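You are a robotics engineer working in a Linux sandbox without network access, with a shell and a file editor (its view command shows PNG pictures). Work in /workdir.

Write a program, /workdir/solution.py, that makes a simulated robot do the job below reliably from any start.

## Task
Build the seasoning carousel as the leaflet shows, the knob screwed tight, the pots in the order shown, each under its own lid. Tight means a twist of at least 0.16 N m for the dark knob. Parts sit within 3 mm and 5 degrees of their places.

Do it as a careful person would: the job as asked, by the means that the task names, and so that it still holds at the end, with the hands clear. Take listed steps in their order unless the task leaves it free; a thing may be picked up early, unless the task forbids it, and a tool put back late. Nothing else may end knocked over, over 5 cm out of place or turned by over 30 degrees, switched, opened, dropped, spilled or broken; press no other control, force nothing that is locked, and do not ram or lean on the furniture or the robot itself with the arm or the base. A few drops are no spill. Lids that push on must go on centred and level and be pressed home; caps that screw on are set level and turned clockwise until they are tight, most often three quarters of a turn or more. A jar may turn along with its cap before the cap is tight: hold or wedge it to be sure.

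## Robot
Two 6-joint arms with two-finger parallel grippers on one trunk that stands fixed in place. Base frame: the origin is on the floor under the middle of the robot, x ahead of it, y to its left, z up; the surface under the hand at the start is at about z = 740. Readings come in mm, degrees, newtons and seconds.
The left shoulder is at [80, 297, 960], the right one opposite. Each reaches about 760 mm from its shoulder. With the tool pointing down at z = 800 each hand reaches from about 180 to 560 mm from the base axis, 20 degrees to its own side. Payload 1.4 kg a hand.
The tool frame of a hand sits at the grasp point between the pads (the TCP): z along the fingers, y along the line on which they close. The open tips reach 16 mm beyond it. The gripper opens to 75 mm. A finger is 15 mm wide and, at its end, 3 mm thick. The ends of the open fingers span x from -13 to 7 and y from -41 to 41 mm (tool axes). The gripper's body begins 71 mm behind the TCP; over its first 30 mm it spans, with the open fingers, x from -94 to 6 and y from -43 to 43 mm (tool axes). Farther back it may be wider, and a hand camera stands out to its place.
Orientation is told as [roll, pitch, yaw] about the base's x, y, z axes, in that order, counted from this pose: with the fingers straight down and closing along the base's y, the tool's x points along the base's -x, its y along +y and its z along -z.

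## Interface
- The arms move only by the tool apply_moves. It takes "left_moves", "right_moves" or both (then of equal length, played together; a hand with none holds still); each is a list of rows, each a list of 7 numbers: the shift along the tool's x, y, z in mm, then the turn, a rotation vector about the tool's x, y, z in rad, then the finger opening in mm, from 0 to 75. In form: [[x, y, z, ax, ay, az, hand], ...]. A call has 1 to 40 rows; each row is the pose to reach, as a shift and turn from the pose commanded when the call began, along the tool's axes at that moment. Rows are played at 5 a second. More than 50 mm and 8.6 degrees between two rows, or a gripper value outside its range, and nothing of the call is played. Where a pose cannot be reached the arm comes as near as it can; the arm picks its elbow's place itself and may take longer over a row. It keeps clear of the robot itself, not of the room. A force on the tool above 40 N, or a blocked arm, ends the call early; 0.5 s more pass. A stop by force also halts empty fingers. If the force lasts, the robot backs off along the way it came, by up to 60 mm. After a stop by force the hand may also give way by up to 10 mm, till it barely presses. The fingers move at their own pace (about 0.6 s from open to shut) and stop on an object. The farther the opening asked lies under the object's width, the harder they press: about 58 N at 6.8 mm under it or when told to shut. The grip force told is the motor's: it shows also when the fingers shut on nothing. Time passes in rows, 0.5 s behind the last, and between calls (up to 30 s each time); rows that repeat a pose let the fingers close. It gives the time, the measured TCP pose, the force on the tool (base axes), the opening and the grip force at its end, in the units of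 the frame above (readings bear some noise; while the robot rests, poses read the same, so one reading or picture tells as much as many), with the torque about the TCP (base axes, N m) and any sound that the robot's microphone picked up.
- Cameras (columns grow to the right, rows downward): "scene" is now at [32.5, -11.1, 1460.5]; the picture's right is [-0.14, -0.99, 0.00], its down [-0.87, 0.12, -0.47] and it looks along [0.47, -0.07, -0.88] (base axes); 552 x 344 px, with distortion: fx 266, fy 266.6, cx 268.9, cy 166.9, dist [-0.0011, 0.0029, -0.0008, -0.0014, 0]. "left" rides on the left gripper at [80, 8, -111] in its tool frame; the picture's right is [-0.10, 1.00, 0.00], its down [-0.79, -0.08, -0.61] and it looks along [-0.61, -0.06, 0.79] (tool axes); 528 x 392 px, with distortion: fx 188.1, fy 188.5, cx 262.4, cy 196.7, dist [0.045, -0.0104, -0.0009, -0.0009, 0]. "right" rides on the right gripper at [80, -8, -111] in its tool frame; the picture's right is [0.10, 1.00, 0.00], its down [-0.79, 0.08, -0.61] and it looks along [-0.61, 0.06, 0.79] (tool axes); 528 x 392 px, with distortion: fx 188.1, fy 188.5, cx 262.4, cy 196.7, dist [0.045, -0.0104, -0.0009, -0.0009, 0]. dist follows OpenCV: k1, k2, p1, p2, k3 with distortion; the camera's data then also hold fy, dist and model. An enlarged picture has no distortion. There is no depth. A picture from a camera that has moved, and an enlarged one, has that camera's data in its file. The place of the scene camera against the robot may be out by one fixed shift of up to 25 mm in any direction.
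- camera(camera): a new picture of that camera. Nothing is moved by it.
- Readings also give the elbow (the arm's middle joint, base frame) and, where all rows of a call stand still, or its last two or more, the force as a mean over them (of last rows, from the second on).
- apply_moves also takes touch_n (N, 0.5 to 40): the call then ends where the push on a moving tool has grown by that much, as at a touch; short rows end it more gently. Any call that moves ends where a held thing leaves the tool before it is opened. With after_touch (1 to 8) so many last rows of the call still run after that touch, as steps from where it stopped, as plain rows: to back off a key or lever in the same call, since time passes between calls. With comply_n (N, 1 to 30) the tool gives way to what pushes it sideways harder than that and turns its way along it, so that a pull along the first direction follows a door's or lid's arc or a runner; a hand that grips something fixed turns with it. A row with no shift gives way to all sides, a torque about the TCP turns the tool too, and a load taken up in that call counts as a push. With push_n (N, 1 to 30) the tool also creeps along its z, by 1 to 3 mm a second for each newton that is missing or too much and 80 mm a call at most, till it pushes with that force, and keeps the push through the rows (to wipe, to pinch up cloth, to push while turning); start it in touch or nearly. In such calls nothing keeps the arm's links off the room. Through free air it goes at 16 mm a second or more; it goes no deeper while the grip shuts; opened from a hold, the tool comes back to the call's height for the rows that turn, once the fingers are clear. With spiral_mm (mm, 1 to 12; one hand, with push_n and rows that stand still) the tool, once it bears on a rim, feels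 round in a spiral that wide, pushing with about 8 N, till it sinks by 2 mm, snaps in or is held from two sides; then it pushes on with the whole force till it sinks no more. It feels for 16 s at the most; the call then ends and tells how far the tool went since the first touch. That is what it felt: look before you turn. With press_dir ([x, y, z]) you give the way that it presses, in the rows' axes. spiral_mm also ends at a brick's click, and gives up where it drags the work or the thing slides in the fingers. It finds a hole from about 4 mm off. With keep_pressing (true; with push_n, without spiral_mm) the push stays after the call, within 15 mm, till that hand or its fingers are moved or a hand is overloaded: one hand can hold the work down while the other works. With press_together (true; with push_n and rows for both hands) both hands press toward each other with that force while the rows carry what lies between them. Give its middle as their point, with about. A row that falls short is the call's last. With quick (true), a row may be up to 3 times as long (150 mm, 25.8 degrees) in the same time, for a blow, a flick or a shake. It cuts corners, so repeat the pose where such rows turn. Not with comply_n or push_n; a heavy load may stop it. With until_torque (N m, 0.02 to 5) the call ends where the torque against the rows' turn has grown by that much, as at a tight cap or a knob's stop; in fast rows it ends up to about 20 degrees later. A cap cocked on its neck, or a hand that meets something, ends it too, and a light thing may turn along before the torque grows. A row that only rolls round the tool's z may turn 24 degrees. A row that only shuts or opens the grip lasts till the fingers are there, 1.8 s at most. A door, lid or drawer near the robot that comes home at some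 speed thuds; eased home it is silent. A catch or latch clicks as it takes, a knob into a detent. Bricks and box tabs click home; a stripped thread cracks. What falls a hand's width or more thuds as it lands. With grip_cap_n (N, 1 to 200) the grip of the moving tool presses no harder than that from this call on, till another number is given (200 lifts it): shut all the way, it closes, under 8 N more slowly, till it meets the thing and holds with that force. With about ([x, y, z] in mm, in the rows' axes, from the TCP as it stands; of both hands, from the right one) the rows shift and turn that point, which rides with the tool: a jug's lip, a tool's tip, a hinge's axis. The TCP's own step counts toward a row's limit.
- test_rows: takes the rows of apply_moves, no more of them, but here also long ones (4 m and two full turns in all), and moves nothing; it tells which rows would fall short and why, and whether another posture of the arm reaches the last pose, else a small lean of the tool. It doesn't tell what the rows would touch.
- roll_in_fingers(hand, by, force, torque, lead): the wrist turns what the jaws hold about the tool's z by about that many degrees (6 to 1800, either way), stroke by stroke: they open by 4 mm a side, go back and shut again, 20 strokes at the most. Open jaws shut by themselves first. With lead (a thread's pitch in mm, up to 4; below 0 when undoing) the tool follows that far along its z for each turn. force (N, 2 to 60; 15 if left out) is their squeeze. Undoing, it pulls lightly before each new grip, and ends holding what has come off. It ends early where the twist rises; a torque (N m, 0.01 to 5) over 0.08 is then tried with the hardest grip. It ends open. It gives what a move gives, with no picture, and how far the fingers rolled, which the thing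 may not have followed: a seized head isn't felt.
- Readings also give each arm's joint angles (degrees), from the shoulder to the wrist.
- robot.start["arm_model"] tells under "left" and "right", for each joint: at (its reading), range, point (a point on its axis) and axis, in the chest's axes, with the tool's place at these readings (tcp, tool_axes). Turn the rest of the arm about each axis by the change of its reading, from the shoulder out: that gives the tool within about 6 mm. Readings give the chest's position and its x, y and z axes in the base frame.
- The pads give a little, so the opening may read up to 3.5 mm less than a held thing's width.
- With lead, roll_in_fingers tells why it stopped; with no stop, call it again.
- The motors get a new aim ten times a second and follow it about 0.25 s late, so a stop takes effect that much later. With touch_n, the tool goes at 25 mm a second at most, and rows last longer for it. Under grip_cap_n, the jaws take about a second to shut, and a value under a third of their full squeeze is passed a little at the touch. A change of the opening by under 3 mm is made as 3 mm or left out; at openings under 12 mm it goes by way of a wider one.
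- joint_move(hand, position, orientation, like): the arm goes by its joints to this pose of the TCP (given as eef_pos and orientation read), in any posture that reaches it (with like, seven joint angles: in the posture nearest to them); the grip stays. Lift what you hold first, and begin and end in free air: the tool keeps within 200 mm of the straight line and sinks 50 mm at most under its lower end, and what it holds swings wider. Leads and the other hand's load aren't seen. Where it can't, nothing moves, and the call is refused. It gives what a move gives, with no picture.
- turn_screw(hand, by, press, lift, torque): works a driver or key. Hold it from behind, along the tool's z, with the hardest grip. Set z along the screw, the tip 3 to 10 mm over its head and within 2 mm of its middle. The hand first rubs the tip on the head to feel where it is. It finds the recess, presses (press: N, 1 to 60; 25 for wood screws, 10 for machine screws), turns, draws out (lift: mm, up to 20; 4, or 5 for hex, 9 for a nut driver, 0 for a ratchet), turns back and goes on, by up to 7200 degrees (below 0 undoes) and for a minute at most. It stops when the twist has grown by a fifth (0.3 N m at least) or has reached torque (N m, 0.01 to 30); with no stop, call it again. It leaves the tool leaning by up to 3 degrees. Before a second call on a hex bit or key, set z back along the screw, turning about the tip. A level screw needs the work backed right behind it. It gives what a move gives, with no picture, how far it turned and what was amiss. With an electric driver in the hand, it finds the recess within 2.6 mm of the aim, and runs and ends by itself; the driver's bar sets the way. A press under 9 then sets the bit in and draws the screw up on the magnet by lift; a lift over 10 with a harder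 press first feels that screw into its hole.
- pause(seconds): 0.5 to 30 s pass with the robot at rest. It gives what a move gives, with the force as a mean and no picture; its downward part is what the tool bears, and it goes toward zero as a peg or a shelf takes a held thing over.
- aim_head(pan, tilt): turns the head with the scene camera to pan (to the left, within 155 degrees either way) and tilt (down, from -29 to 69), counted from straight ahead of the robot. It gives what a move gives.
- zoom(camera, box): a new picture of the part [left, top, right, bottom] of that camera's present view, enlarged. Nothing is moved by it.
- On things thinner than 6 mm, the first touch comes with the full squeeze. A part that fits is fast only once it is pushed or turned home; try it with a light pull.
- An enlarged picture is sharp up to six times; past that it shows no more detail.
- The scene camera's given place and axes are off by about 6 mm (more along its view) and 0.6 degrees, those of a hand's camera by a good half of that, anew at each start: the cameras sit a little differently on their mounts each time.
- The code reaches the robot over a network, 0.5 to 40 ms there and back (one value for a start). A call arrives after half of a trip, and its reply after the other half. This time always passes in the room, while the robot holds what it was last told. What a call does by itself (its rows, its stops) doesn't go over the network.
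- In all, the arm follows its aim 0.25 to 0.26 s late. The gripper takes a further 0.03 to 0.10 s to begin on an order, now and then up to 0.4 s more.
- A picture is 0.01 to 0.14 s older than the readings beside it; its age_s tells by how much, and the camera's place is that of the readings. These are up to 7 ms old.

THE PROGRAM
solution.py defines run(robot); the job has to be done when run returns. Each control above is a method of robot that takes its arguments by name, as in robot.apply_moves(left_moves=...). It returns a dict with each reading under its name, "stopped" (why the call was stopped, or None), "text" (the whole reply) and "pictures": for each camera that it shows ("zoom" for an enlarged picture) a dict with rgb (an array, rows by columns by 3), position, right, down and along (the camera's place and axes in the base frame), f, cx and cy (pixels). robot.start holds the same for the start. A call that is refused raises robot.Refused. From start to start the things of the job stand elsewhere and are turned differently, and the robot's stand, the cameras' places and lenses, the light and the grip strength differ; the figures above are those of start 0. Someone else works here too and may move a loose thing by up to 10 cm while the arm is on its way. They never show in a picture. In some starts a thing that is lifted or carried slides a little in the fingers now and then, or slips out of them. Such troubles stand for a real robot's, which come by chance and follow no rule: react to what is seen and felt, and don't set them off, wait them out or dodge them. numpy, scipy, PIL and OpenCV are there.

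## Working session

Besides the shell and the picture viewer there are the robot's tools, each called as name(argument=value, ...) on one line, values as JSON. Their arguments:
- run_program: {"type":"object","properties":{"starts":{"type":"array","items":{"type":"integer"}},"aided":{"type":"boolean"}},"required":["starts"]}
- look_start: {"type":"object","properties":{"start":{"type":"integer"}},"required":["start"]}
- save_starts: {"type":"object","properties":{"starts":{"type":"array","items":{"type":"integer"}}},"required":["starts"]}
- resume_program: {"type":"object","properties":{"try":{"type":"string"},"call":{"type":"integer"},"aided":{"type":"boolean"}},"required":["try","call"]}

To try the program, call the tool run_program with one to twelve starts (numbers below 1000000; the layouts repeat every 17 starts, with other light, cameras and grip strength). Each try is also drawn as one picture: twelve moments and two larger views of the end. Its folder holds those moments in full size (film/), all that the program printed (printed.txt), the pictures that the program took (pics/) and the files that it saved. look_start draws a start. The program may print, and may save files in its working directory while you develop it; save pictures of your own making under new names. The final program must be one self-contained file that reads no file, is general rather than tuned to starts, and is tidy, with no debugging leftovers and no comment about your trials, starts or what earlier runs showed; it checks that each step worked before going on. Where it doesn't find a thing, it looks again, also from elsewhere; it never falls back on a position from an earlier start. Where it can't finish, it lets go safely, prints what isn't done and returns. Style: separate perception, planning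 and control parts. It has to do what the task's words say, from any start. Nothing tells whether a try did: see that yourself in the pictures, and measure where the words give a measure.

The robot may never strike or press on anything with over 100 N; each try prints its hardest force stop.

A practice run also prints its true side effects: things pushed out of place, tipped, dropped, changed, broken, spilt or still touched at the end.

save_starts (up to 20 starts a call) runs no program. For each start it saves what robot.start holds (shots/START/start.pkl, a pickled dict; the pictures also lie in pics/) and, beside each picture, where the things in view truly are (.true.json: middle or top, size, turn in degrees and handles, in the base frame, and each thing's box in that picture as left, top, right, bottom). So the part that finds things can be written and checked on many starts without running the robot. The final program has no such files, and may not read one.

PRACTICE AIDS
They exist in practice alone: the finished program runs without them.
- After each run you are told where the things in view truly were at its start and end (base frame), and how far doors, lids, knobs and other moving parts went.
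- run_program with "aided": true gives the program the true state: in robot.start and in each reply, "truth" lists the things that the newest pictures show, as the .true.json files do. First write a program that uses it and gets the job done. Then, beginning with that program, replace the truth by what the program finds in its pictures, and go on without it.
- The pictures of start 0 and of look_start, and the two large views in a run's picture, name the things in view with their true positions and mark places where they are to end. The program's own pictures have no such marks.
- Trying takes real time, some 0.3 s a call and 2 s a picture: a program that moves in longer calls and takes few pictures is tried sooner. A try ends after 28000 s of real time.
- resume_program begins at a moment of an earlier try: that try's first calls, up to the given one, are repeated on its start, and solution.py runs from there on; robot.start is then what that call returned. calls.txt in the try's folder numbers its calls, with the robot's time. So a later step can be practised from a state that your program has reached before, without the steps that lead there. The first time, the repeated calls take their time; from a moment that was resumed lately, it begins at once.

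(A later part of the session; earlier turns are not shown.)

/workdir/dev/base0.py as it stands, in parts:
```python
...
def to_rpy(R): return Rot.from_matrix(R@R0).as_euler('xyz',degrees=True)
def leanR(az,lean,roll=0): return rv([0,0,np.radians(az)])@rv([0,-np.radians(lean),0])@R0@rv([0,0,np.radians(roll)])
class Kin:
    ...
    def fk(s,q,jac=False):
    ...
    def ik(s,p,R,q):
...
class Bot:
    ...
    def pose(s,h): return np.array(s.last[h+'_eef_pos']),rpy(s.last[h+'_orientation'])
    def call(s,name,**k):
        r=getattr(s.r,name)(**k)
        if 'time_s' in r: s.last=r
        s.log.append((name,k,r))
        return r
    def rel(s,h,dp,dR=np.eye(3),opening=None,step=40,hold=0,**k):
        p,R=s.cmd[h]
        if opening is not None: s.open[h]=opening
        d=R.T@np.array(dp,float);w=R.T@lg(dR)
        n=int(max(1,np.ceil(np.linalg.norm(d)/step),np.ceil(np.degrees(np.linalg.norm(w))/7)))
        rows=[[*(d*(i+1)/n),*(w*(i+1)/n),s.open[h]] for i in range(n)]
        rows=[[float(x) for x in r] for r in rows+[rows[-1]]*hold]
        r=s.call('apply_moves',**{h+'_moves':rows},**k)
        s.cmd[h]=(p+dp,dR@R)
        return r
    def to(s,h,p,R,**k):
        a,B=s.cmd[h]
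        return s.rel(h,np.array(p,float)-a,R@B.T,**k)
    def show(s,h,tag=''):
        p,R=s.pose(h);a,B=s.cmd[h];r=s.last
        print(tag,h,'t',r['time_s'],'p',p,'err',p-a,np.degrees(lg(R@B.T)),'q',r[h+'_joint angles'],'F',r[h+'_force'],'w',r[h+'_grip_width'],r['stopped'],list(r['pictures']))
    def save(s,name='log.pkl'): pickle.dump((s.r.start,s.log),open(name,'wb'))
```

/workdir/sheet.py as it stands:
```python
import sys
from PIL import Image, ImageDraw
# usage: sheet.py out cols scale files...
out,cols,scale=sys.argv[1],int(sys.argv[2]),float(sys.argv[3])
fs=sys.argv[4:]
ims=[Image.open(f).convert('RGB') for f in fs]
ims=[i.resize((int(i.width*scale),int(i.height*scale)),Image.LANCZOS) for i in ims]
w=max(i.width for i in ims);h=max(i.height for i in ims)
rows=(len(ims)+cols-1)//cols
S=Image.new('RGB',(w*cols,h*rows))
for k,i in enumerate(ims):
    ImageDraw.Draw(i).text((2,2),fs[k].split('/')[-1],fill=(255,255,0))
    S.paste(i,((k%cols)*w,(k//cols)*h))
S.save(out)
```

run_program(starts=[2], aided=true)

```text
start 2: the program ran to its end; ended at 28 s after 35 calls; force stops 0; side effects: none; picture: runs/004_start2/film.png
truly, at the start (base frame, mm): brass bush middle [392.0, 20.0, 766.0], turned 109.0 degrees; ball cage middle [687.0, 155.0, 752.0], turned 18.0 degrees; steel ball middle [352.0, 83.0, 750.0], turned -128.0 degrees; steel ball middle [358.0, 231.0, 750.0], turned -20.0 degrees; steel ball middle [457.0, 107.0, 750.0], turned 94.0 degrees; steel ball middle [548.0, 117.0, 750.0], turned 70.0 degrees; steel ball middle [401.0, 229.0, 750.0], turned 18.0 degrees; steel ball middle [449.0, 415.0, 750.0], turned 44.0 degrees; steel ball middle [481.0, 348.0, 750.0], turned 88.0 degrees; steel ball middle [614.0,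 295.0, 750.0], turned -29.0 degrees; gold platter middle [740.0, -167.0, 756.0], turned -89.0 degrees; red pot middle [600.0, -344.0, 761.0], turned -26.0 degrees; red lid middle [425.0, -205.0, 754.0], turned 74.0 degrees; green pot middle [698.0, -484.0, 761.0], turned 169.0 degrees; green lid middle [546.0, -542.0, 754.0], turned -152.0 degrees; blue pot middle [340.0, -307.0, 761.0], turned 3.0 degrees
truly, at the end (base frame, mm): brass bush middle [392.0, 20.0, 766.0], turned 109.0 degrees; ball cage middle [687.0, 155.0, 752.0], turned 18.0 degrees; steel ball middle [352.0, 83.0, 750.0], turned -128.0 degrees; steel ball middle [358.0, 231.0, 750.0], turned -20.0 degrees; steel ball middle [457.0, 107.0, 750.0], turned 94.0 degrees; steel ball middle [548.0, 117.0, 750.0], turned 70.0 degrees; steel ball middle [401.0, 229.0, 750.0], turned 18.0 degrees; steel ball middle [449.0, 415.0, 750.0], turned 44.0 degrees; steel ball middle [481.0, 348.0, 750.0], turned 88.0 degrees; steel ball middle [614.0, 295.0, 750.0], turned -29.0 degrees; gold platter middle [740.0, -167.0, 756.0], turned -89.0 degrees; red pot middle [600.0, -344.0, 761.0], turned -26.0 degrees; red lid middle [425.0, -205.0, 754.0], turned 74.0 degrees; green pot middle [698.0, -484.0, 761.0], turned 169.0 degrees; green lid middle [546.0, -542.0, 754.0], turned -152.0 degrees; blue pot middle [340.0, -307.0, 761.0], turned 3.0 degrees
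[2.3, 0.3, -0.8] w 74.9 None []
[0, -2, 0] right t 17.9 p [ 393.2 -195.   896.1] err [-2.8  1.  -3.9] [-0.2  1.3  0. ] q [16.6, 30.0, 0.0, 86.0, 65.3, 89.8, 6.6] F [3.1, 0.7, 0.7] w 74.9 None []
[0, -2, 0] right t 18.6 p [ 393.5 -195.7  896.1] err [-2.5  2.3 -3.9] [-0.2  1.3 -0.1] q [16.5, 30.0, 0.0, 86.0, 65.3, 89.8, 6.5] F [3.1, 1.5, 0.0] w 74.9 None []
[0, -2, 0] right t 19.4 p [ 394.3 -197.   896.2] err [-1.7  3.  -3.8] [-0.2  1.1 -0.2] q [16.2, 29.9, 0.0, 86.1, 65.1, 89.8, 6.4] F [8.4, 3.7, 2.3] w 74.9 None []
[0, -2, 0] right t 20.1 p [ 394.6 -198.5  895.8] err [-1.4  3.5 -4.2] [-0.2  1.2 -0.2] q [16.0, 29.9, 0.0, 86.1, 65.2, 89.9, 6.2] F [5.4, 2.2, 0.6] w 74.9 None []
[0, 0, 2] right t 20.9 p [ 394.5 -198.5  895.9] err [-1.5  3.5 -6.1] [-0.2  1.2 -0.2] q [16.0, 29.9, 0.0, 86.1, 65.2, 89.9, 6.2] F [4.2, 2.1, 0.1] w 74.9 None []
[0, 0, 2] right t 21.6 p [ 394.3 -198.9  897. ] err [-1.7  3.1 -7. ] [-0.2  1.1 -0.2] q [16.0, 29.8, 0.0, 86.1, 65.3, 89.9, 6.2] F [3.1, 1.5, -1.7] w 74.9 None []
[0, 0, 2] right t 22.4 p [ 394.  -199.1  897.1] err [-2.   2.9 -8.9] [-0.2  1.3 -0.2] q [16.0, 29.8, 0.0, 86.1, 65.4, 89.9, 6.2] F [1.7, 2.0, -1.8] w 74.9 None []
[0, 0, 2] right t 23.1 p [ 393.8 -199.3  899. ] err [-2.2  2.7 -9. ] [-0.2  1.1 -0.2] q [16.0, 29.5, 0.0, 86.0, 65.6, 89.9, 6.2] F [-6.0, 0.3, -3.0] w 74.9 None []
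[0, 0, 2] right t 23.9 p [ 393.3 -199.4  900.7] err [-2.7  2.6 -9.3] [-0.2  1.1 -0.2] q [16.0, 29.4, 0.0, 85.8, 65.9, 89.9, 6.2] F [0.0, 0.8, -2.3] w 74.9 None []
[0, 0, -2] right t 24.6 p [ 393.5 -199.4  900.6] err [-2.5  2.6 -7.4] [-0.2  1.1 -0.3] q [15.9, 29.4, 0.0, 85.8, 65.9, 89.9, 6.2] F [-1.4, 0.9, -2.7] w 74.9 None []
[0, 0, -2] right t 25.4 p [ 394.1 -199.1  900.4] err [-1.9  2.9 -5.6] [-0.2  1.  -0.3] q [15.9, 29.4, 0.0, 85.8, 65.8, 89.9, 6.2] F [2.2, 2.3, -0.3] w 74.9 None []
[0, 0, -2] right t 26.1 p [ 394.2 -199.1  900.3] err [-1.8  2.9 -3.7] [-0.2  1.  -0.3] q [15.9, 29.4, 0.0, 85.8, 65.7, 89.9, 6.2] F [3.8, 2.4, 0.5] w 74.9 None []
[0, 0, -2] right t 26.9 p [ 394.4 -199.1  900.1] err [-1.6  2.9 -1.9] [-0.2  0.9 -0.3] q [15.9, 29.4, 0.0, 85.8, 65.7, 89.9, 6.2] F [-1.3, 0.8, 0.5] w 74.9 None []
[0, 0, -2] right t 27.6 p [ 393.9 -199.3  898. ] err [-2.1  2.7 -2. ] [-0.1  0.8 -0.3] q [15.9, 29.3, 0.0, 86.4, 65.1, 89.9, 6.2] F [7.4, 1.9, 1.8] w 74.9 None []
[0, 0, -2] right t 28.3 p [ 394.5 -199.5  897.3] err [-1.5  2.5 -0.7] [-0.1  0.8 -0.3] q [15.9, 29.4, 0.0, 86.6, 64.9, 89.9, 6.2] F [3.9, 1.7, 0.1] w 74.9 None []
24.501956701278687
```

```bash
cd /workdir; head -42 runs/004_start2/printed.txt | cut -c1-200; ls runs/004_start2
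```

```text
 right t 0.0 p [ 255.  -471.4  982.3] err [0. 0. 0.] [0. 0. 0.] q [-35.1, 4.9, 0.0, 99.1, 76.1, 91.0, -34.7] F [-1.0, -0.1, -0.1] w 74.9 None ['scene', 'right', 'left']
go right t 2.1 p [ 396.9 -200.3  901.4] err [-3.1 -0.3  1.4] [ 0.2  0.1 -0. ] q [15.7, 29.0, 0.0, 86.0, 65.1, 89.8, 5.7] F [-8.9, -2.2, -0.7] w 74.9 None []
time_s: 2.1
left_eef_pos: [266.3, 452.5, 955.3]
left_orientation: [-0.2, 1.1, 0.0]
left_force: [-0.3, 0.2, 0.6]
left_torque: [-0.05, -0.03, 0.02]
left_grip_width: 74.9
left_finger_force: 0.1
left_joint angles: [-31.1, 5.8, 0.0, 104.3, 70.9, 90.4, -31.1]
left_elbow: [100.0, 324.0, 1222.8]
right_eef_pos: [396.9, -200.3, 901.4]
right_orientation: [0.2, 0.1, 10.0]
right_force: [-8.9, -2.2, -0.7]
right_torque: [0.01, 0.0, 0.12]
right_grip_width: 74.9
right_finger_force: 0.0
right_joint angles: [15.7, 29.0, 0.0, 86.0, 65.1, 89.8, 5.7]
right_elbow: [202.1, -260.0, 1191.0]
right joints allow a turn about the tool's z of: [110.0, -130.0]
chest position: [-0.0, 0.1, 959.9]
chest axes: [[1.0, 0.0, 0.0], [0.0, 1.0, 0.0], [0.0, 0.0, 1.0]]
head pan, tilt: [-0.3, 65.8] 1.6272728443145752
pause right t 3.7 p [ 397.3 -200.   901.5] err [-2.7  0.   1.5] [0.2 0.  0. ] q [15.7, 29.0, 0.0, 86.0, 65.0, 89.8, 5.7] F [-5.2, -3.2, -1.7] w 74.9 None []
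[1, 0, 0] right t 4.4 p [ 399.5 -199.9  901.3] err [-1.5  0.1  1.3] [ 0.2 -0.1 -0.1] q [15.7, 29.4, 0.0, 85.4, 65.1, 89.8, 5.7] F [-5.1, -2.3, -1.4] w 74.9 None []
[1, 0, 0] right t 5.2 p [ 399.8 -200.7  901.3] err [-2.2 -0.7  1.3] [ 0.2 -0.2 -0.2] q [15.5, 29.4, 0.0, 85.4, 65.0, 89.8, 5.7] F [-7.6, -2.0, -1.5] w 74.9 None []
[1, 0, 0] right t 5.9 p [ 401.4 -199.4  901.2] err [-1.6  0.6  1.2] [ 0.2 -0.2 -0.1] q [15.6, 29.7, 0.0, 85.0, 65.1, 89.8, 5.7] F [-5.5, -2.6, -0.9] w 74.9 None []
[1, 0, 0] right t 6.7 p [ 403.3 -199.   901.2] err [-0.7  1.   1.2] [ 0.3 -0.4 -0.1] q [15.6, 30.0, 0.0, 84.5, 65.1, 89.8, 5.7] F [-6.7, -2.3, -1.2] w 74.9 None []
[2, 0, 0] right t 7.4 p [ 405.7 -199.5  900.8] err [-0.3  0.5  0.8] [ 0.3 -0.5 -0.2] q [15.4, 30.4, 0.0, 83.9, 65.2, 89.8, 5.7] F [-8.9, -1.8, -2.3] w 74.9 None []
[2, 0, 0] right t 8.2 p [ 408.3 -198.3  901.5] err [0.3 1.7 1.5] [ 0.3 -0.6 -0.2] q [15.5, 31.0, 0.0, 82.9, 65.6, 89.9, 5.7] F [-5.5, -1.4, -0.2] w 74.9 None []
[-1, 0, 0] right t 8.9 p [ 408.4 -198.2  901.5] err [1.4 1.8 1.5] [ 0.3 -0.6 -0.2] q [15.5, 31.0, 0.0, 82.9, 65.5, 89.8, 5.7] F [-2.6, -1.1, -0.2] w 74.9 None []
[-1, 0, 0] right t 9.7 p [ 408.6 -197.7  901.5] err [2.6 2.3 1.5] [ 0.3 -0.7 -0.1] q [15.6, 30.9, 0.0, 82.9, 65.5, 89.8, 5.7] F [1.5, 0.2, 0.6] w 74.9 None []
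[-2, 0, 0] right t 10.4 p [ 407.4 -198.2  900.8] err [3.4 1.8 0.8] [ 0.3 -0.5 -0.1] q [15.6, 30.9, 0.0, 83.2, 65.4, 89.8, 5.7] F [2.6, 1.4, 1.1] w 74.9 None []
[-2, 0, 0] right t 11.2 p [ 403.1 -199.1  897.6] err [ 1.1  0.9 -2.4] [ 0.   0.4 -0.1] q [15.6, 30.9, 0.0, 84.1, 65.4, 89.8, 5.7] F [4.3, 0.9, 0.7] w 74.9 None []
[-2, 0, 0] right t 11.9 p [ 399.9 -199.8  895.6] err [-0.1  0.2 -4.4] [-0.1  1.  -0. ] q [15.7, 30.8, 0.0, 84.8, 65.4, 89.8, 5.7] F [6.4, 1.5, 0.0] w 74.9 None []
[-2, 0, 0] right t 12.7 p [ 398.2 -200.1  895.6] err [ 0.2 -0.1 -4.4] [-0.2  1.1  0. ] q [15.7, 30.5, 0.0, 85.2, 65.4, 89.8, 5.7] F [8.9, 2.4, 0.2] w 74.9 None []
[-2, 0, 0] right t 13.4 p [ 394.8 -200.8  895.7] err [-1.2 -0.8 -4.3] [-0.2  1.3  0. ] q [15.7, 30.0, 0.0, 86.1, 65.2, 89.8, 5.7] F [6.5, 1.6, -0.4] w 74.9 None []
[0, 2, 0] right t 14.2 p [ 394.5 -199.8  895.5] err [-1.5 -1.8 -4.5] [-0.2  1.4  0. ] q [15.9, 30.0, 0.0, 86.0, 65.3, 89.8, 5.9] F [-1.3, -0.8, -0.6] w 74.9 None []
[0, 2, 0] right t 14.9 p [ 394.1 -197.7  895.7] err [-1.9 -1.7 -4.3] [-0.2  1.3  0.1] q [16.2, 30.0, 0.0, 86.0, 65.3, 89.8, 6.1] F [0.6, -0.7, -0.5] w 74.9 None []
[0, 2, 0] right t 15.6 p [ 393.1 -195.6  896.1] err [-2.9 -1.6 -3.9] [-0.2  1.3  0.1] q [16.5, 30.0, 0.0, 86.0, 65.3, 89.8, 6.4] F [2.8, 0.4, 0.7] w 74.9 None []
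[0, 2, 0] right t 16.4 p [ 392.8 -193.7  896. ] err [-3.2 -1.7 -4. ] [-0.2  1.3  0.2] q [16.8, 30.0, 0.0, 86.0, 65.3, 89.8, 6.6] F [-1.4, -1.2, -1.6] w 74.9 None []
[0, -2, 0] right t 17.1 p [ 393.  -194.2  896.1] err [-3.  -0.2 -3.9] [-0.2  1.3  0.1] q [16.7, 30.0, 0.0, 86.0, 65.3, 89.8, 6.6] F [2.3, 0.3, -0.8] w 74.9 None []
calls.txt
film
film.png
log.pkl
pics
printed.txt
solution.py
```

```bash
cd /workdir; cat > dev/e2.py <<'EOF'
import time
def run(robot):
    b=Bot(robot)
    h='right'
    K=Kin(robot.start['arm_model'][h],np.array([0,0,960.]))
    p,R=np.array([500.,-120,860]),leanR(20,20)
    r=b.call('joint_move',hand=h,position=p.tolist(),orientation=to_rpy(R).tolist()); b.cmd[h]=(p,R); b.show(h,'jm'); print(r['text'])
    q0,e=K.ik(p,R,K.at); print(np.degrees(q0),e)
    st=np.radians([0.08,0.08,0.1,0.2,0.2,0.2])
    out=[]
    seq=list(range(1,16))+list(range(14,-16,-1))+list(range(-14,16))+[15,15,15,15]+[-15,15,-15,15,-15,-15,-15,0,0,0,10,0,10,0]
    for k in seq:
        q=q0+st*k
        b.to(h,*K.fk(q))
        qm,_=K.ik(*b.pose(h),q)
        out.append((q,qm,b.last[h+'_joint angles'],b.last[h+'_force'],b.last[h+'_torque']))
    pickle.dump(out,open('out.pkl','wb'))
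    b.save()
EOF
cat dev/base0.py dev/e2.py > solution.py
```

```text
(no output)
```

run_program(starts=[2,5])

```text
start 2: the program crashed; ended at 45 s after 59 calls; force stops 0; side effects: none; picture: runs/005_start2/film.png
truly, at the start (base frame, mm): brass bush middle [392.0, 20.0, 766.0], turned 109.0 degrees; ball cage middle [687.0, 155.0, 752.0], turned 18.0 degrees; steel ball middle [352.0, 83.0, 750.0], turned -128.0 degrees; steel ball middle [358.0, 231.0, 750.0], turned -20.0 degrees; steel ball middle [457.0, 107.0, 750.0], turned 94.0 degrees; steel ball middle [548.0, 117.0, 750.0], turned 70.0 degrees; steel ball middle [401.0, 229.0, 750.0], turned 18.0 degrees; steel ball middle [449.0, 415.0, 750.0], turned 44.0 degrees; steel ball middle [481.0, 348.0, 750.0], turned 88.0 degrees; steel ball middle [614.0, 295.0, 750.0], turned -29.0 degrees; gold platter middle [740.0, -167.0, 756.0], turned -89.0 degrees; red pot middle [600.0, -344.0, 761.0], turned -26.0 degrees; red lid middle [425.0, -205.0, 754.0], turned 74.0 degrees; green pot middle [698.0, -484.0, 761.0], turned 169.0 degrees; green lid middle [546.0, -542.0, 754.0], turned -152.0 degrees; blue pot middle [340.0, -307.0, 761.0], turned 3.0 degrees
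truly, at the end (base frame, mm): brass bush middle [392.0, 20.0, 766.0], turned 109.0 degrees; ball cage middle [687.0, 155.0, 752.0], turned 18.0 degrees; steel ball middle [352.0, 83.0, 750.0], turned -128.0 degrees; steel ball middle [358.0, 231.0, 750.0], turned -20.0 degrees; steel ball middle [457.0, 107.0, 750.0], turned 94.0 degrees; steel ball middle [548.0, 117.0, 750.0], turned 70.0 degrees; steel ball middle [401.0, 229.0, 750.0], turned 18.0 degrees; steel ball middle [449.0, 415.0, 750.0], turned 44.0 degrees; steel ball middle [481.0, 348.0, 750.0], turned 88.0 degrees; steel ball middle [614.0, 295.0, 750.0], turned -29.0 degrees; gold platter middle [740.0, -167.0, 756.0], turned -89.0 degrees; red pot middle [600.0, -344.0, 761.0], turned -26.0 degrees; red lid middle [425.0, -205.0, 754.0], turned 74.0 degrees; green pot middle [698.0, -484.0, 761.0], turned 169.0 degrees; blue pot middle [340.0, -307.0, 761.0], turned 3.0 degrees; blue lid middle [492.0, -333.0, 754.0], turned -65.0 degrees
jm right t 1.4 p [ 496.3 -117.8  864.6] err [-3.7  2.2  4.6] [0.2 0.1 0.8] q [22.7, 39.2, 0.0, 78.2, 42.7, 90.5, 1.8] F [0.0, 2.7, 1.7] w 74.9 None []
time_s: 1.4
left_eef_pos: [266.3, 452.4, 955.3]
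left_orientation: [-0.2, 1.1, 0.0]
left_force: [-0.3, 0.5, 0.6]
left_torque: [-0.06, -0.04, 0.02]
left_grip_width: 74.9
left_finger_force: 0.1
left_joint angles: [-31.1, 5.8, 0.0, 104.3, 70.9, 90.4, -31.1]
left_elbow: [100.0, 324.0, 1222.8]
right_eef_pos: [496.3, -117.8, 864.6]
right_orientation: [0.2, -20.0, 20.7]
right_force: [0.0, 2.7, 1.7]
right_torque: [-0.08, 0.13, 0.02]
right_grip_width: 74.9
right_finger_force: 0.0
right_joint angles: [22.7, 39.2, 0.0, 78.2, 42.7, 90.5, 1.8]
right_elbow: [232.1, -228.0, 1165.0]
chest position: [-0.0, 0.2, 959.9]
chest axes: [[1.0, 0.0001, 0.0], [-0.0001, 1.0, -0.0001], [0.0, 0.0001, 1.0]]
head pan, tilt: [-0.3, 65.8]
[22.3 40.1 77.8 42.2 90.8  2.2] 0.009770529218237593
Traceback (most recent call last):
  File "solution.py", line 76, in run
    b.to(h,*K.fk(q))
    ~~~~^^^^^^^^^^^^
  File "solution.py", line 58, in to
    return s.rel(h,np.array(p,float)-a,R@B.T,**k)
           ~~~~~^^^^^^^^^^^^^^^^^^^^^^^^^^^^^^^^^
  File "solution.py", line 49, in rel
    d=R.T@np.array(dp,float);w=R.T@lg(dR)
                                   ~~^^^^
  File "solution.py", line 6, in lg
    def lg(R): return Rot.from_matrix(R).as_rotvec()
                      ~~~~~~~~~~~~~~~^^^
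  File "scipy/spatial/transform/_rotation.pyx", line 1143, in scipy.spatial.transform._rotation.Rotation.from_matrix
ValueError: Non-positive determinant (left-handed or null coordinate frame) in rotation matrix 0: [[0. 0. 0.]
 [0. 0. 0.]
 [0. 0. 0.]].

start 5: the program crashed; ended at 44 s after 60 calls; force stops 0; side effects: none; picture: runs/005_start5/film.png
truly, at the start (base frame, mm): brass bush middle [301.0, -21.0, 766.0], turned -10.0 degrees; ball cage middle [673.0, 118.0, 752.0], turned -81.0 degrees; steel ball middle [521.0, 466.0, 750.0], turned -1.0 degrees; steel ball middle [269.0, 285.0, 750.0], turned 5.0 degrees; steel ball middle [546.0, 190.0, 750.0], turned -111.0 degrees; steel ball middle [416.0, 115.0, 750.0], turned 130.0 degrees; steel ball middle [481.0, 424.0, 750.0], turned 26.0 degrees; steel ball middle [669.0, 319.0, 750.0], turned 156.0 degrees; steel ball middle [353.0, -22.0, 750.0], turned 107.0 degrees; steel ball middle [282.0, 97.0, 750.0], turned 78.0 degrees; gold platter middle [685.0, -150.0, 756.0], turned -90.0 degrees; red pot middle [578.0, -344.0, 761.0], turned -123.0 degrees; red lid middle [455.0, -212.0, 754.0], turned -168.0 degrees; green pot middle [490.0, 154.0, 761.0], turned -101.0 degrees; green lid middle [724.0, -305.0, 754.0], turned 10.0 degrees; blue pot middle [531.0, -172.0, 761.0], turned -122.0 degrees
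truly, at the end (base frame, mm): brass bush middle [301.0, -21.0, 766.0], turned -10.0 degrees; ball cage middle [673.0, 118.0, 752.0], turned -81.0 degrees; steel ball middle [521.0, 466.0, 750.0], turned -1.0 degrees; steel ball middle [269.0, 285.0, 750.0], turned 5.0 degrees; steel ball middle [546.0, 190.0, 750.0], turned -111.0 degrees; steel ball middle [416.0, 115.0, 750.0], turned 130.0 degrees; steel ball middle [481.0, 424.0, 750.0], turned 26.0 degrees; steel ball middle [669.0, 319.0, 750.0], turned 156.0 degrees; steel ball middle [353.0, -22.0, 750.0], turned 107.0 degrees; steel ball middle [282.0, 97.0, 750.0], turned 78.0 degrees; gold platter middle [685.0, -150.0, 756.0], turned -90.0 degrees; red pot middle [578.0, -344.0, 761.0], turned -123.0 degrees; red lid middle [455.0, -212.0, 754.0], turned -168.0 degrees; green pot middle [490.0, 154.0, 761.0], turned -101.0 degrees; green lid middle [724.0, -305.0, 754.0], turned 10.0 degrees; blue pot middle [531.0, -172.0, 761.0], turned -122.0 degrees
jm right t 1.5 p [ 495.9 -116.4  864. ] err [-4.1  3.6  4. ] [0.5 0.1 0.7] q [22.7, 39.1, 0.0, 78.4, 42.4, 90.2, 2.1] F [-13.1, -4.1, -0.5] w 75.0 None []
time_s: 1.5
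left_eef_pos: [281.5, 429.8, 954.2]
left_orientation: [0.8, 1.0, 0.0]
left_force: [-0.3, -0.4, 0.4]
left_torque: [0.04, -0.03, 0.0]
left_grip_width: 75.0
left_finger_force: 0.1
left_joint angles: [-25.4, 6.0, 0.0, 104.4, 70.3, 91.2, -25.4]
left_elbow: [103.2, 319.9, 1223.1]
right_eef_pos: [495.9, -116.4, 864.0]
right_orientation: [0.5, -20.1, 20.5]
right_force: [-13.1, -4.1, -0.5]
right_torque: [0.07, -0.03, 0.0]
right_grip_width: 75.0
right_finger_force: 0.0
right_joint angles: [22.7, 39.1, 0.0, 78.4, 42.4, 90.2, 2.1]
right_elbow: [231.8, -227.9, 1164.9]
chest position: [0.0, 0.1, 959.9]
chest axes: [[1.0, 0.0002, 0.0], [-0.0002, 1.0, 0.0], [0.0, 0.0, 1.0]]
head pan, tilt: [-4.8, 67.0]
[22.3 40.  77.8 42.2 90.8  2.2] 0.00047329849585779046
Traceback (most recent call last):
  File "solution.py", line 76, in run
    b.to(h,*K.fk(q))
    ~~~~^^^^^^^^^^^^
  File "solution.py", line 58, in to
    return s.rel(h,np.array(p,float)-a,R@B.T,**k)
           ~~~~~^^^^^^^^^^^^^^^^^^^^^^^^^^^^^^^^^
  File "solution.py", line 49, in rel
    d=R.T@np.array(dp,float);w=R.T@lg(dR)
                                   ~~^^^^
  File "solution.py", line 6, in lg
    def lg(R): return Rot.from_matrix(R).as_rotvec()
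                      ~~~~~~~~~~~~~~~^^^
  File "scipy/spatial/transform/_rotation.pyx", line 1143, in scipy.spatial.transform._rotation.Rotation.from_matrix
ValueError: Non-positive determinant (left-handed or null coordinate frame) in rotation matrix 0: [[ 0.  0. -0.]
 [ 0.  0. -0.]
 [-0. -0.  0.]].
```

```bash
cd /workdir; sed -i 's/s.cmd\[h\]=(p+dp,dR@R)/s.cmd[h]=(p+dp,rv(lg(dR@R)))/' dev/base0.py; cat dev/base0.py dev/e2.py > solution.py
```

```text
(no output)
```

run_program(starts=[2,5])

```text
start 2: the program ran to its end; ended at 73 s after 94 calls; force stops 0; side effects: none; picture: runs/006_start2/film.png
truly, at the start (base frame, mm): brass bush middle [392.0, 20.0, 766.0], turned 109.0 degrees; ball cage middle [687.0, 155.0, 752.0], turned 18.0 degrees; steel ball middle [352.0, 83.0, 750.0], turned -128.0 degrees; steel ball middle [358.0, 231.0, 750.0], turned -20.0 degrees; steel ball middle [457.0, 107.0, 750.0], turned 94.0 degrees; steel ball middle [548.0, 117.0, 750.0], turned 70.0 degrees; steel ball middle [401.0, 229.0, 750.0], turned 18.0 degrees; steel ball middle [449.0, 415.0, 750.0], turned 44.0 degrees; steel ball middle [481.0, 348.0, 750.0], turned 88.0 degrees; steel ball middle [614.0, 295.0, 750.0], turned -29.0 degrees; gold platter middle [740.0, -167.0, 756.0], turned -89.0 degrees; red pot middle [600.0, -344.0, 761.0], turned -26.0 degrees; red lid middle [425.0, -205.0, 754.0], turned 74.0 degrees; green pot middle [698.0, -484.0, 761.0], turned 169.0 degrees; green lid middle [546.0, -542.0, 754.0], turned -152.0 degrees; blue pot middle [340.0, -307.0, 761.0], turned 3.0 degrees
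truly, at the end (base frame, mm): brass bush middle [392.0, 20.0, 766.0], turned 109.0 degrees; ball cage middle [687.0, 155.0, 752.0], turned 18.0 degrees; steel ball middle [352.0, 83.0, 750.0], turned -128.0 degrees; steel ball middle [358.0, 231.0, 750.0], turned -20.0 degrees; steel ball middle [457.0, 107.0, 750.0], turned 94.0 degrees; steel ball middle [548.0, 117.0, 750.0], turned 70.0 degrees; steel ball middle [401.0, 229.0, 750.0], turned 18.0 degrees; steel ball middle [449.0, 415.0, 750.0], turned 44.0 degrees; steel ball middle [481.0, 348.0, 750.0], turned 88.0 degrees; steel ball middle [614.0, 295.0, 750.0], turned -29.0 degrees; gold platter middle [740.0, -167.0, 756.0], turned -89.0 degrees; red pot middle [600.0, -344.0, 761.0], turned -26.0 degrees; red lid middle [425.0, -205.0, 754.0], turned 74.0 degrees; green pot middle [698.0, -484.0, 761.0], turned 169.0 degrees; blue pot middle [340.0, -307.0, 761.0], turned 3.0 degrees; blue lid middle [492.0, -333.0, 754.0], turned -65.0 degrees
jm right t 1.4 p [ 495.8 -116.9  864.4] err [-4.2  3.1  4.4] [0.3 0.1 0.9] q [22.7, 39.1, 0.0, 78.3, 42.6, 90.4, 1.8] F [-0.5, 1.4, 1.7] w 74.9 None []
time_s: 1.4
left_eef_pos: [266.3, 452.5, 955.3]
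left_orientation: [-0.2, 1.1, 0.0]
left_force: [-0.3, 0.4, 0.6]
left_torque: [-0.05, -0.03, 0.02]
left_grip_width: 74.9
left_finger_force: 0.1
left_joint angles: [-31.1, 5.8, 0.0, 104.3, 70.9, 90.4, -31.1]
left_elbow: [100.0, 324.0, 1222.8]
right_eef_pos: [495.8, -116.9, 864.4]
right_orientation: [0.3, -20.0, 20.8]
right_force: [-0.5, 1.4, 1.7]
right_torque: [-0.01, 0.14, 0.16]
right_grip_width: 74.9
right_finger_force: 0.0
right_joint angles: [22.7, 39.1, 0.0, 78.3, 42.6, 90.4, 1.8]
right_elbow: [232.1, -228.0, 1165.0]
chest position: [-0.0, 0.2, 959.9]
chest axes: [[1.0, 0.0002, 0.0], [-0.0002, 1.0, 0.0], [0.0, 0.0, 1.0]]
head pan, tilt: [-0.3, 65.8]
[22.3 40.1 77.8 42.2 90.8  2.2] 0.009770529218237593

start 5: the program ran to its end; ended at 69 s after 94 calls; force stops 0; side effects: none; picture: runs/006_start5/film.png
truly, at the start (base frame, mm): brass bush middle [301.0, -21.0, 766.0], turned -10.0 degrees; ball cage middle [673.0, 118.0, 752.0], turned -81.0 degrees; steel ball middle [521.0, 466.0, 750.0], turned -1.0 degrees; steel ball middle [269.0, 285.0, 750.0], turned 5.0 degrees; steel ball middle [546.0, 190.0, 750.0], turned -111.0 degrees; steel ball middle [416.0, 115.0, 750.0], turned 130.0 degrees; steel ball middle [481.0, 424.0, 750.0], turned 26.0 degrees; steel ball middle [669.0, 319.0, 750.0], turned 156.0 degrees; steel ball middle [353.0, -22.0, 750.0], turned 107.0 degrees; steel ball middle [282.0, 97.0, 750.0], turned 78.0 degrees; gold platter middle [685.0, -150.0, 756.0], turned -90.0 degrees; red pot middle [578.0, -344.0, 761.0], turned -123.0 degrees; red lid middle [455.0, -212.0, 754.0], turned -168.0 degrees; green pot middle [490.0, 154.0, 761.0], turned -101.0 degrees; green lid middle [724.0, -305.0, 754.0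], turned 10.0 degrees; blue pot middle [531.0, -172.0, 761.0], turned -122.0 degrees
truly, at the end (base frame, mm): brass bush middle [301.0, -21.0, 766.0], turned -10.0 degrees; ball cage middle [673.0, 118.0, 752.0], turned -81.0 degrees; steel ball middle [521.0, 466.0, 750.0], turned -1.0 degrees; steel ball middle [269.0, 285.0, 750.0], turned 5.0 degrees; steel ball middle [546.0, 190.0, 750.0], turned -111.0 degrees; steel ball middle [416.0, 115.0, 750.0], turned 130.0 degrees; steel ball middle [481.0, 424.0, 750.0], turned 26.0 degrees; steel ball middle [669.0, 319.0, 750.0], turned 156.0 degrees; steel ball middle [353.0, -22.0, 750.0], turned 107.0 degrees; steel ball middle [282.0, 97.0, 750.0], turned 78.0 degrees; gold platter middle [685.0, -150.0, 756.0], turned -90.0 degrees; red pot middle [578.0, -344.0, 761.0], turned -123.0 degrees; red lid middle [455.0, -212.0, 754.0], turned -168.0 degrees; green pot middle [490.0, 154.0, 761.0], turned -101.0 degrees; green lid middle [724.0, -305.0, 754.0], turned 10.0 degrees; blue pot middle [531.0, -172.0, 761.0], turned -122.0 degrees
jm right t 1.4 p [ 495.4 -116.7  864.1] err [-4.6  3.3  4.1] [0.2 0.3 0.7] q [22.8, 39.3, 0.0, 78.0, 42.9, 90.4, 2.0] F [-9.5, -2.5, 0.0] w 75.0 None []
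time_s: 1.4
left_eef_pos: [281.3, 430.2, 954.2]
left_orientation: [0.8, 1.0, 0.1]
left_force: [0.0, -0.6, 0.4]
left_torque: [0.04, -0.03, 0.02]
left_grip_width: 75.0
left_finger_force: 0.1
left_joint angles: [-25.5, 6.0, 0.0, 104.4, 70.3, 91.2, -25.4]
left_elbow: [103.2, 319.9, 1223.1]
right_eef_pos: [495.4, -116.7, 864.1]
right_orientation: [0.3, -19.8, 20.6]
right_force: [-9.5, -2.5, 0.0]
right_torque: [0.05, 0.08, 0.07]
right_grip_width: 75.0
right_finger_force: 0.0
right_joint angles: [22.8, 39.3, 0.0, 78.0, 42.9, 90.4, 2.0]
right_elbow: [232.8, -226.9, 1163.9]
chest position: [0.0, 0.1, 959.9]
chest axes: [[1.0, 0.0002, 0.0], [-0.0002, 1.0, 0.0], [0.0, 0.0, 1.0]]
head pan, tilt: [-4.8, 67.0]
[22.3 40.  77.8 42.2 90.8  2.2] 0.00047329849585779046
```

```bash
cd /workdir; python3 -c "import matplotlib" ; cat > plot.py <<'EOF'
import numpy as np, cv2
COL=[(0,0,255),(0,160,0),(255,0,0),(0,0,0),(0,160,255),(200,0,200),(160,160,0)]
def panel(series,title='',w=520,h=300,lines=True):
    im=np.full((h,w,3),255,np.uint8)
    X=np.concatenate([np.asarray(s[0],float) for s in series]);Y=np.concatenate([np.asarray(s[1],float) for s in series])
    x0,x1,y0,y1=X.min(),X.max()+1e-9,Y.min(),Y.max()+1e-9
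    f=lambda x,y:(int(45+(x-x0)/(x1-x0)*(w-55)),int(h-20-(y-y0)/(y1-y0)*(h-40)))
    for t in np.linspace(0,1,5):
        y=y0+t*(y1-y0);x=x0+t*(x1-x0)
        cv2.line(im,f(x0,y),f(x1,y),(225,)*3);cv2.putText(im,f'{y:.3g}',(2,f(x0,y)[1]+4),0,0.38,(0,0,0))
        cv2.putText(im,f'{x:.3g}',(f(x,y0)[0]-14,h-4),0,0.38,(0,0,0))
    for k,(xs,ys) in enumerate(series):
        P=[f(x,y) for x,y in zip(xs,ys)]
        if lines:
            for a,b in zip(P,P[1:]): cv2.line(im,a,b,COL[k%7],1,cv2.LINE_AA)
        for a in P: cv2.circle(im,a,2,COL[k%7],-1)
    cv2.putText(im,title,(60,14),0,0.5,(0,0,0))
    return im
def grid(ps,cols,out):
    while len(ps)%cols: ps.append(np.zeros_like(ps[0]))
    cv2.imwrite(out,np.vstack([np.hstack(ps[i:i+cols]) for i in range(0,len(ps),cols)]))
EOF
python3 -c "
import pickle,numpy as np
from plot import *
ps=[]
O=[pickle.load(open(f'runs/006_start{s}/out.pkl','rb')) for s in (2,5)]
for j in range(6):
    S=[]
    for o in O:
        q=np.degrees([x[0][j] for x in o]);m=np.degrees([x[1][j] for x in o]);c=q[-2]
        if not S:S.append((range(len(q)),q-c))
        S.append((range(len(q)),m-c))
    ps.append(panel(S,f'joint {j}'))
grid(ps,3,'pics/a.png')
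"
```

```text
Traceback (most recent call last):
  File "<string>", line 1, in <module>
    import matplotlib
ModuleNotFoundError: No module named 'matplotlib'
```

View /workdir/pics/a.png

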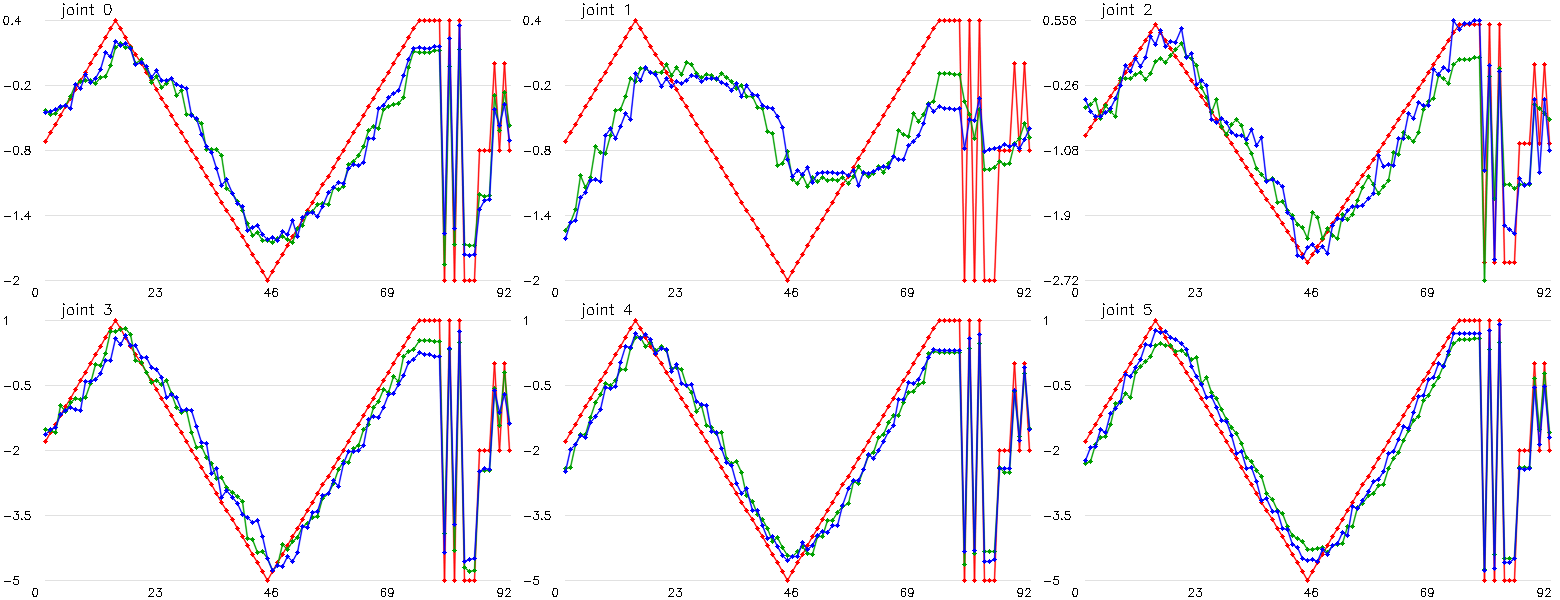

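```bash
cd /workdir; cat >> dev/base0.py <<'EOF'
def proj(c,P):
    d=np.atleast_2d(np.array(P,float))-c['position'];z=d@c['along']
    x=d@c['right']/z;y=d@c['down']/z
    if 'dist' in c:
        k1,k2,p1,p2,k3=c['dist'];r=x*x+y*y;g=1+k1*r+k2*r*r
        x,y=x*g+2*p1*x*y+p2*(r+2*x*x),y*g+p1*(r+2*y*y)+2*p2*x*y
    return np.c_[c['cx']+c['f']*x,c['cy']+c.get('fy',c['f'])*y]
def zoom_at(b,cam,c,P,times):
    u,v=proj(c,P)[0];H,W=c['rgb'].shape[:2];w,h=W/times/2,H/times/2
    u=np.clip(u,w,W-w);v=np.clip(v,h,H-h)
    return b.call('zoom',camera=cam,box=[float(u-w),float(v-h),float(u+w),float(v+h)])
def jm(b,h,p,R):
    r=b.call('joint_move',hand=h,position=[float(x) for x in p],orientation=to_rpy(R).tolist()); b.cmd[h]=(np.array(p,float),R); return r
EOF
cat > dev/e3.py <<'EOF'
def run(robot):
    b=Bot(robot)
    b.call('aim_head',pan=0,tilt=55)
    c=b.call('camera',camera='scene')['pictures']['scene']
    for P in ([563,-42,770],[392,20,766],[687,155,752],[740,-167,756],[425,-205,754],[340,-307,761],[680,300,760],[480,230,745]):
        r=zoom_at(b,'scene',c,P,6 if P[0] not in (740,) else 4.5)
        print(P,[t['name'] for t in r['truth']][-3:])
    h='right'
    for p,R,T in (([520,-100,850],leanR(30,25),[563,-42,800]),([560,-80,810],leanR(0,45),[563,-42,800]),([395,0,810],leanR(45,35),[392,20,766]),([430,-205,790],leanR(15,35),[425,-205,754]),([690,-180,830],leanR(12,48),[740,-167,760])):
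        if p[0]==560: continue
        b.rel(h,[0,0,900-b.cmd[h][0][2]]) if b.cmd[h][0][0]<600 else None
        b.to(h,[p[0],p[1],900],R); b.to(h,p,R); b.show(h)
        r=b.call('camera',camera=h); c=r['pictures'][h]
        print([(t['name'],t['centre'],t['size']) for t in r['truth'] if t['name'][:5] not in('steel','brass','ball ','gold ','red p','red l','green')])
        zoom_at(b,h,c,T,3)
    b.to(h,[400,-100,950],leanR(0,0))
    h='left'
    for p,R,T in (([640,310,810],leanR(0,40),[680,300,760]),([650,170,810],leanR(-12,42),[687,155,760])):
        b.to(h,[p[0]-50,p[1],900],R); b.to(h,p,R); b.show(h)
        r=b.call('camera',camera=h); c=r['pictures'][h]
        print([(t['name'],t['centre'],t['size']) for t in r['truth'] if t['name'][:5] not in('steel','brass','ball ','gold ','red p','red l','green')])
        zoom_at(b,h,c,T,3)
    b.save()
EOF
cat dev/base0.py dev/e3.py > solution.py
```

```text
(no output)
```

run_program(starts=[2], aided=true)

```text
start 2: the program ran to its end; ended at 28 s after 39 calls; force stops 0; side effects: none; picture: runs/007_start2/film.png
truly, at the start (base frame, mm): brass bush middle [392.0, 20.0, 766.0], turned 109.0 degrees; ball cage middle [687.0, 155.0, 752.0], turned 18.0 degrees; steel ball middle [352.0, 83.0, 750.0], turned -128.0 degrees; steel ball middle [358.0, 231.0, 750.0], turned -20.0 degrees; steel ball middle [457.0, 107.0, 750.0], turned 94.0 degrees; steel ball middle [548.0, 117.0, 750.0], turned 70.0 degrees; steel ball middle [401.0, 229.0, 750.0], turned 18.0 degrees; steel ball middle [449.0, 415.0, 750.0], turned 44.0 degrees; steel ball middle [481.0, 348.0, 750.0], turned 88.0 degrees; steel ball middle [614.0, 295.0, 750.0], turned -29.0 degrees; gold platter middle [740.0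, -167.0, 756.0], turned -89.0 degrees; red pot middle [600.0, -344.0, 761.0], turned -26.0 degrees; red lid middle [425.0, -205.0, 754.0], turned 74.0 degrees; green pot middle [698.0, -484.0, 761.0], turned 169.0 degrees; green lid middle [546.0, -542.0, 754.0], turned -152.0 degrees; blue pot middle [340.0, -307.0, 761.0], turned 3.0 degrees
truly, at the end (base frame, mm): brass bush middle [392.0, 20.0, 766.0], turned 109.0 degrees; ball cage middle [687.0, 155.0, 752.0], turned 18.0 degrees; steel ball middle [352.0, 83.0, 750.0], turned -128.0 degrees; steel ball middle [358.0, 231.0, 750.0], turned -20.0 degrees; steel ball middle [457.0, 107.0, 750.0], turned 94.0 degrees; steel ball middle [548.0, 117.0, 750.0], turned 70.0 degrees; steel ball middle [401.0, 229.0, 750.0], turned 18.0 degrees; steel ball middle [481.0, 348.0, 750.0], turned 88.0 degrees; steel ball middle [614.0, 295.0, 750.0], turned -29.0 degrees; gold platter middle [740.0, -167.0, 756.0], turned -89.0 degrees; red pot middle [600.0, -344.0, 761.0], turned -26.0 degrees; red lid middle [425.0, -205.0, 754.0], turned 74.0 degrees; green pot middle [698.0, -484.0, 761.0], turned 169.0 degrees; green lid middle [546.0, -542.0, 754.0], turned -152.0 degrees; blue pot middle [340.0, -307.0, 761.0], turned 3.0 degrees; blue lid middle [492.0, -333.0, 754.0], turned -65.0 degrees
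[563, -42, 770] ['green pot', 'green lid', 'blue pot']
[392, 20, 766] ['green pot', 'green lid', 'blue pot']
[687, 155, 752] ['green pot', 'green lid', 'blue pot']
[740, -167, 756] ['green pot', 'green lid', 'blue pot']
[425, -205, 754] ['green pot', 'green lid', 'blue pot']
[340, -307, 761] ['green pot', 'green lid', 'blue pot']
[680, 300, 760] ['green pot', 'green lid', 'blue pot']
[480, 230, 745] ['green pot', 'green lid', 'blue pot']
 right t 6.6 p [521.7 -99.8 858.5] err [1.7 0.2 8.5] [ 0.5 -0.5  0.3] q [22.9, 41.6, 0.0, 76.7, 36.2, 86.7, -6.6] F [7.0, 1.9, 1.6] w 74.9 None []
[('blue pot', [340.0, -307.0, 761.0], [46.0, 46.0, 42.0])]
 right t 10.5 p [395.8   0.7 815. ] err [0.8 0.7 5. ] [ 0.5 -0.1  0.3] q [41.2, 29.1, 0.0, 112.4, 3.2, 87.4, -3.2] F [0.6, -0.9, 2.2] w 74.9 None []
[('blue pot', [340.0, -307.0, 761.0], [46.0, 46.0, 42.0])]
 right t 14.6 p [ 431.2 -203.7  796.1] err [1.2 1.3 6.1] [-0.2 -0.4  0.2] q [14.5, 20.8, 0.0, 131.6, -7.8, 89.7, -0.8] F [1.3, 1.9, 2.3] w 74.9 None []
[('blue pot', [340.0, -307.0, 761.0], [46.0, 46.0, 42.0])]
 right t 18.7 p [ 691.6 -177.5  840.7] err [ 1.6  2.5 10.7] [-0.1 -0.5 -0. ] q [10.9, 59.6, 0.0, 58.0, 13.9, 89.3, -0.9] F [0.1, 0.8, 1.9] w 74.9 None []
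[('blue pot', [340.0, -307.0, 761.0], [46.0, 46.0, 42.0])]
 left t 24.7 p [636.2 311.5 815. ] err [-3.8  1.5  5. ] [-0.1  0.  -0.5] q [-1.4, 50.7, 0.0, 76.5, 12.9, 88.8, -1.3] F [-13.2, -0.1, 2.1] w 74.9 None []
[('blue pot', [340.0, -307.0, 761.0], [46.0, 46.0, 42.0])]
 left t 27.5 p [646.6 167.6 813.7] err [-3.4 -2.4  3.7] [ 0.  0. -0.] q [12.8, 55.3, 0.0, 68.9, 13.8, 90.5, 0.6] F [-13.5, 3.3, 1.8] w 74.9 None []
[('blue pot', [340.0, -307.0, 761.0], [46.0, 46.0, 42.0])]
```

```bash
cd /workdir; ls runs/007_start2/pics/*.png | xargs -n1 basename | tr '\n' ' '; python3 sheet.py pics/a.png 3 1.0 runs/007_start2/pics/0{03,04,05,06,07,08,09,10}_zoom.png; python3 sheet.py pics/b.png 4 0.9 $(ls runs/007_start2/pics/*.png | tail -12)
```

```text
000_left.png 000_right.png 000_scene.png 002_scene.png 003_zoom.png 004_zoom.png 005_zoom.png 006_zoom.png 007_zoom.png 008_zoom.png 009_zoom.png 010_zoom.png 015_right.png 016_zoom.png 020_right.png 021_zoom.png 026_right.png 027_zoom.png 032_right.png 033_zoom.png 038_left.png 039_zoom.png 042_left.png 043_zoom.png 
```

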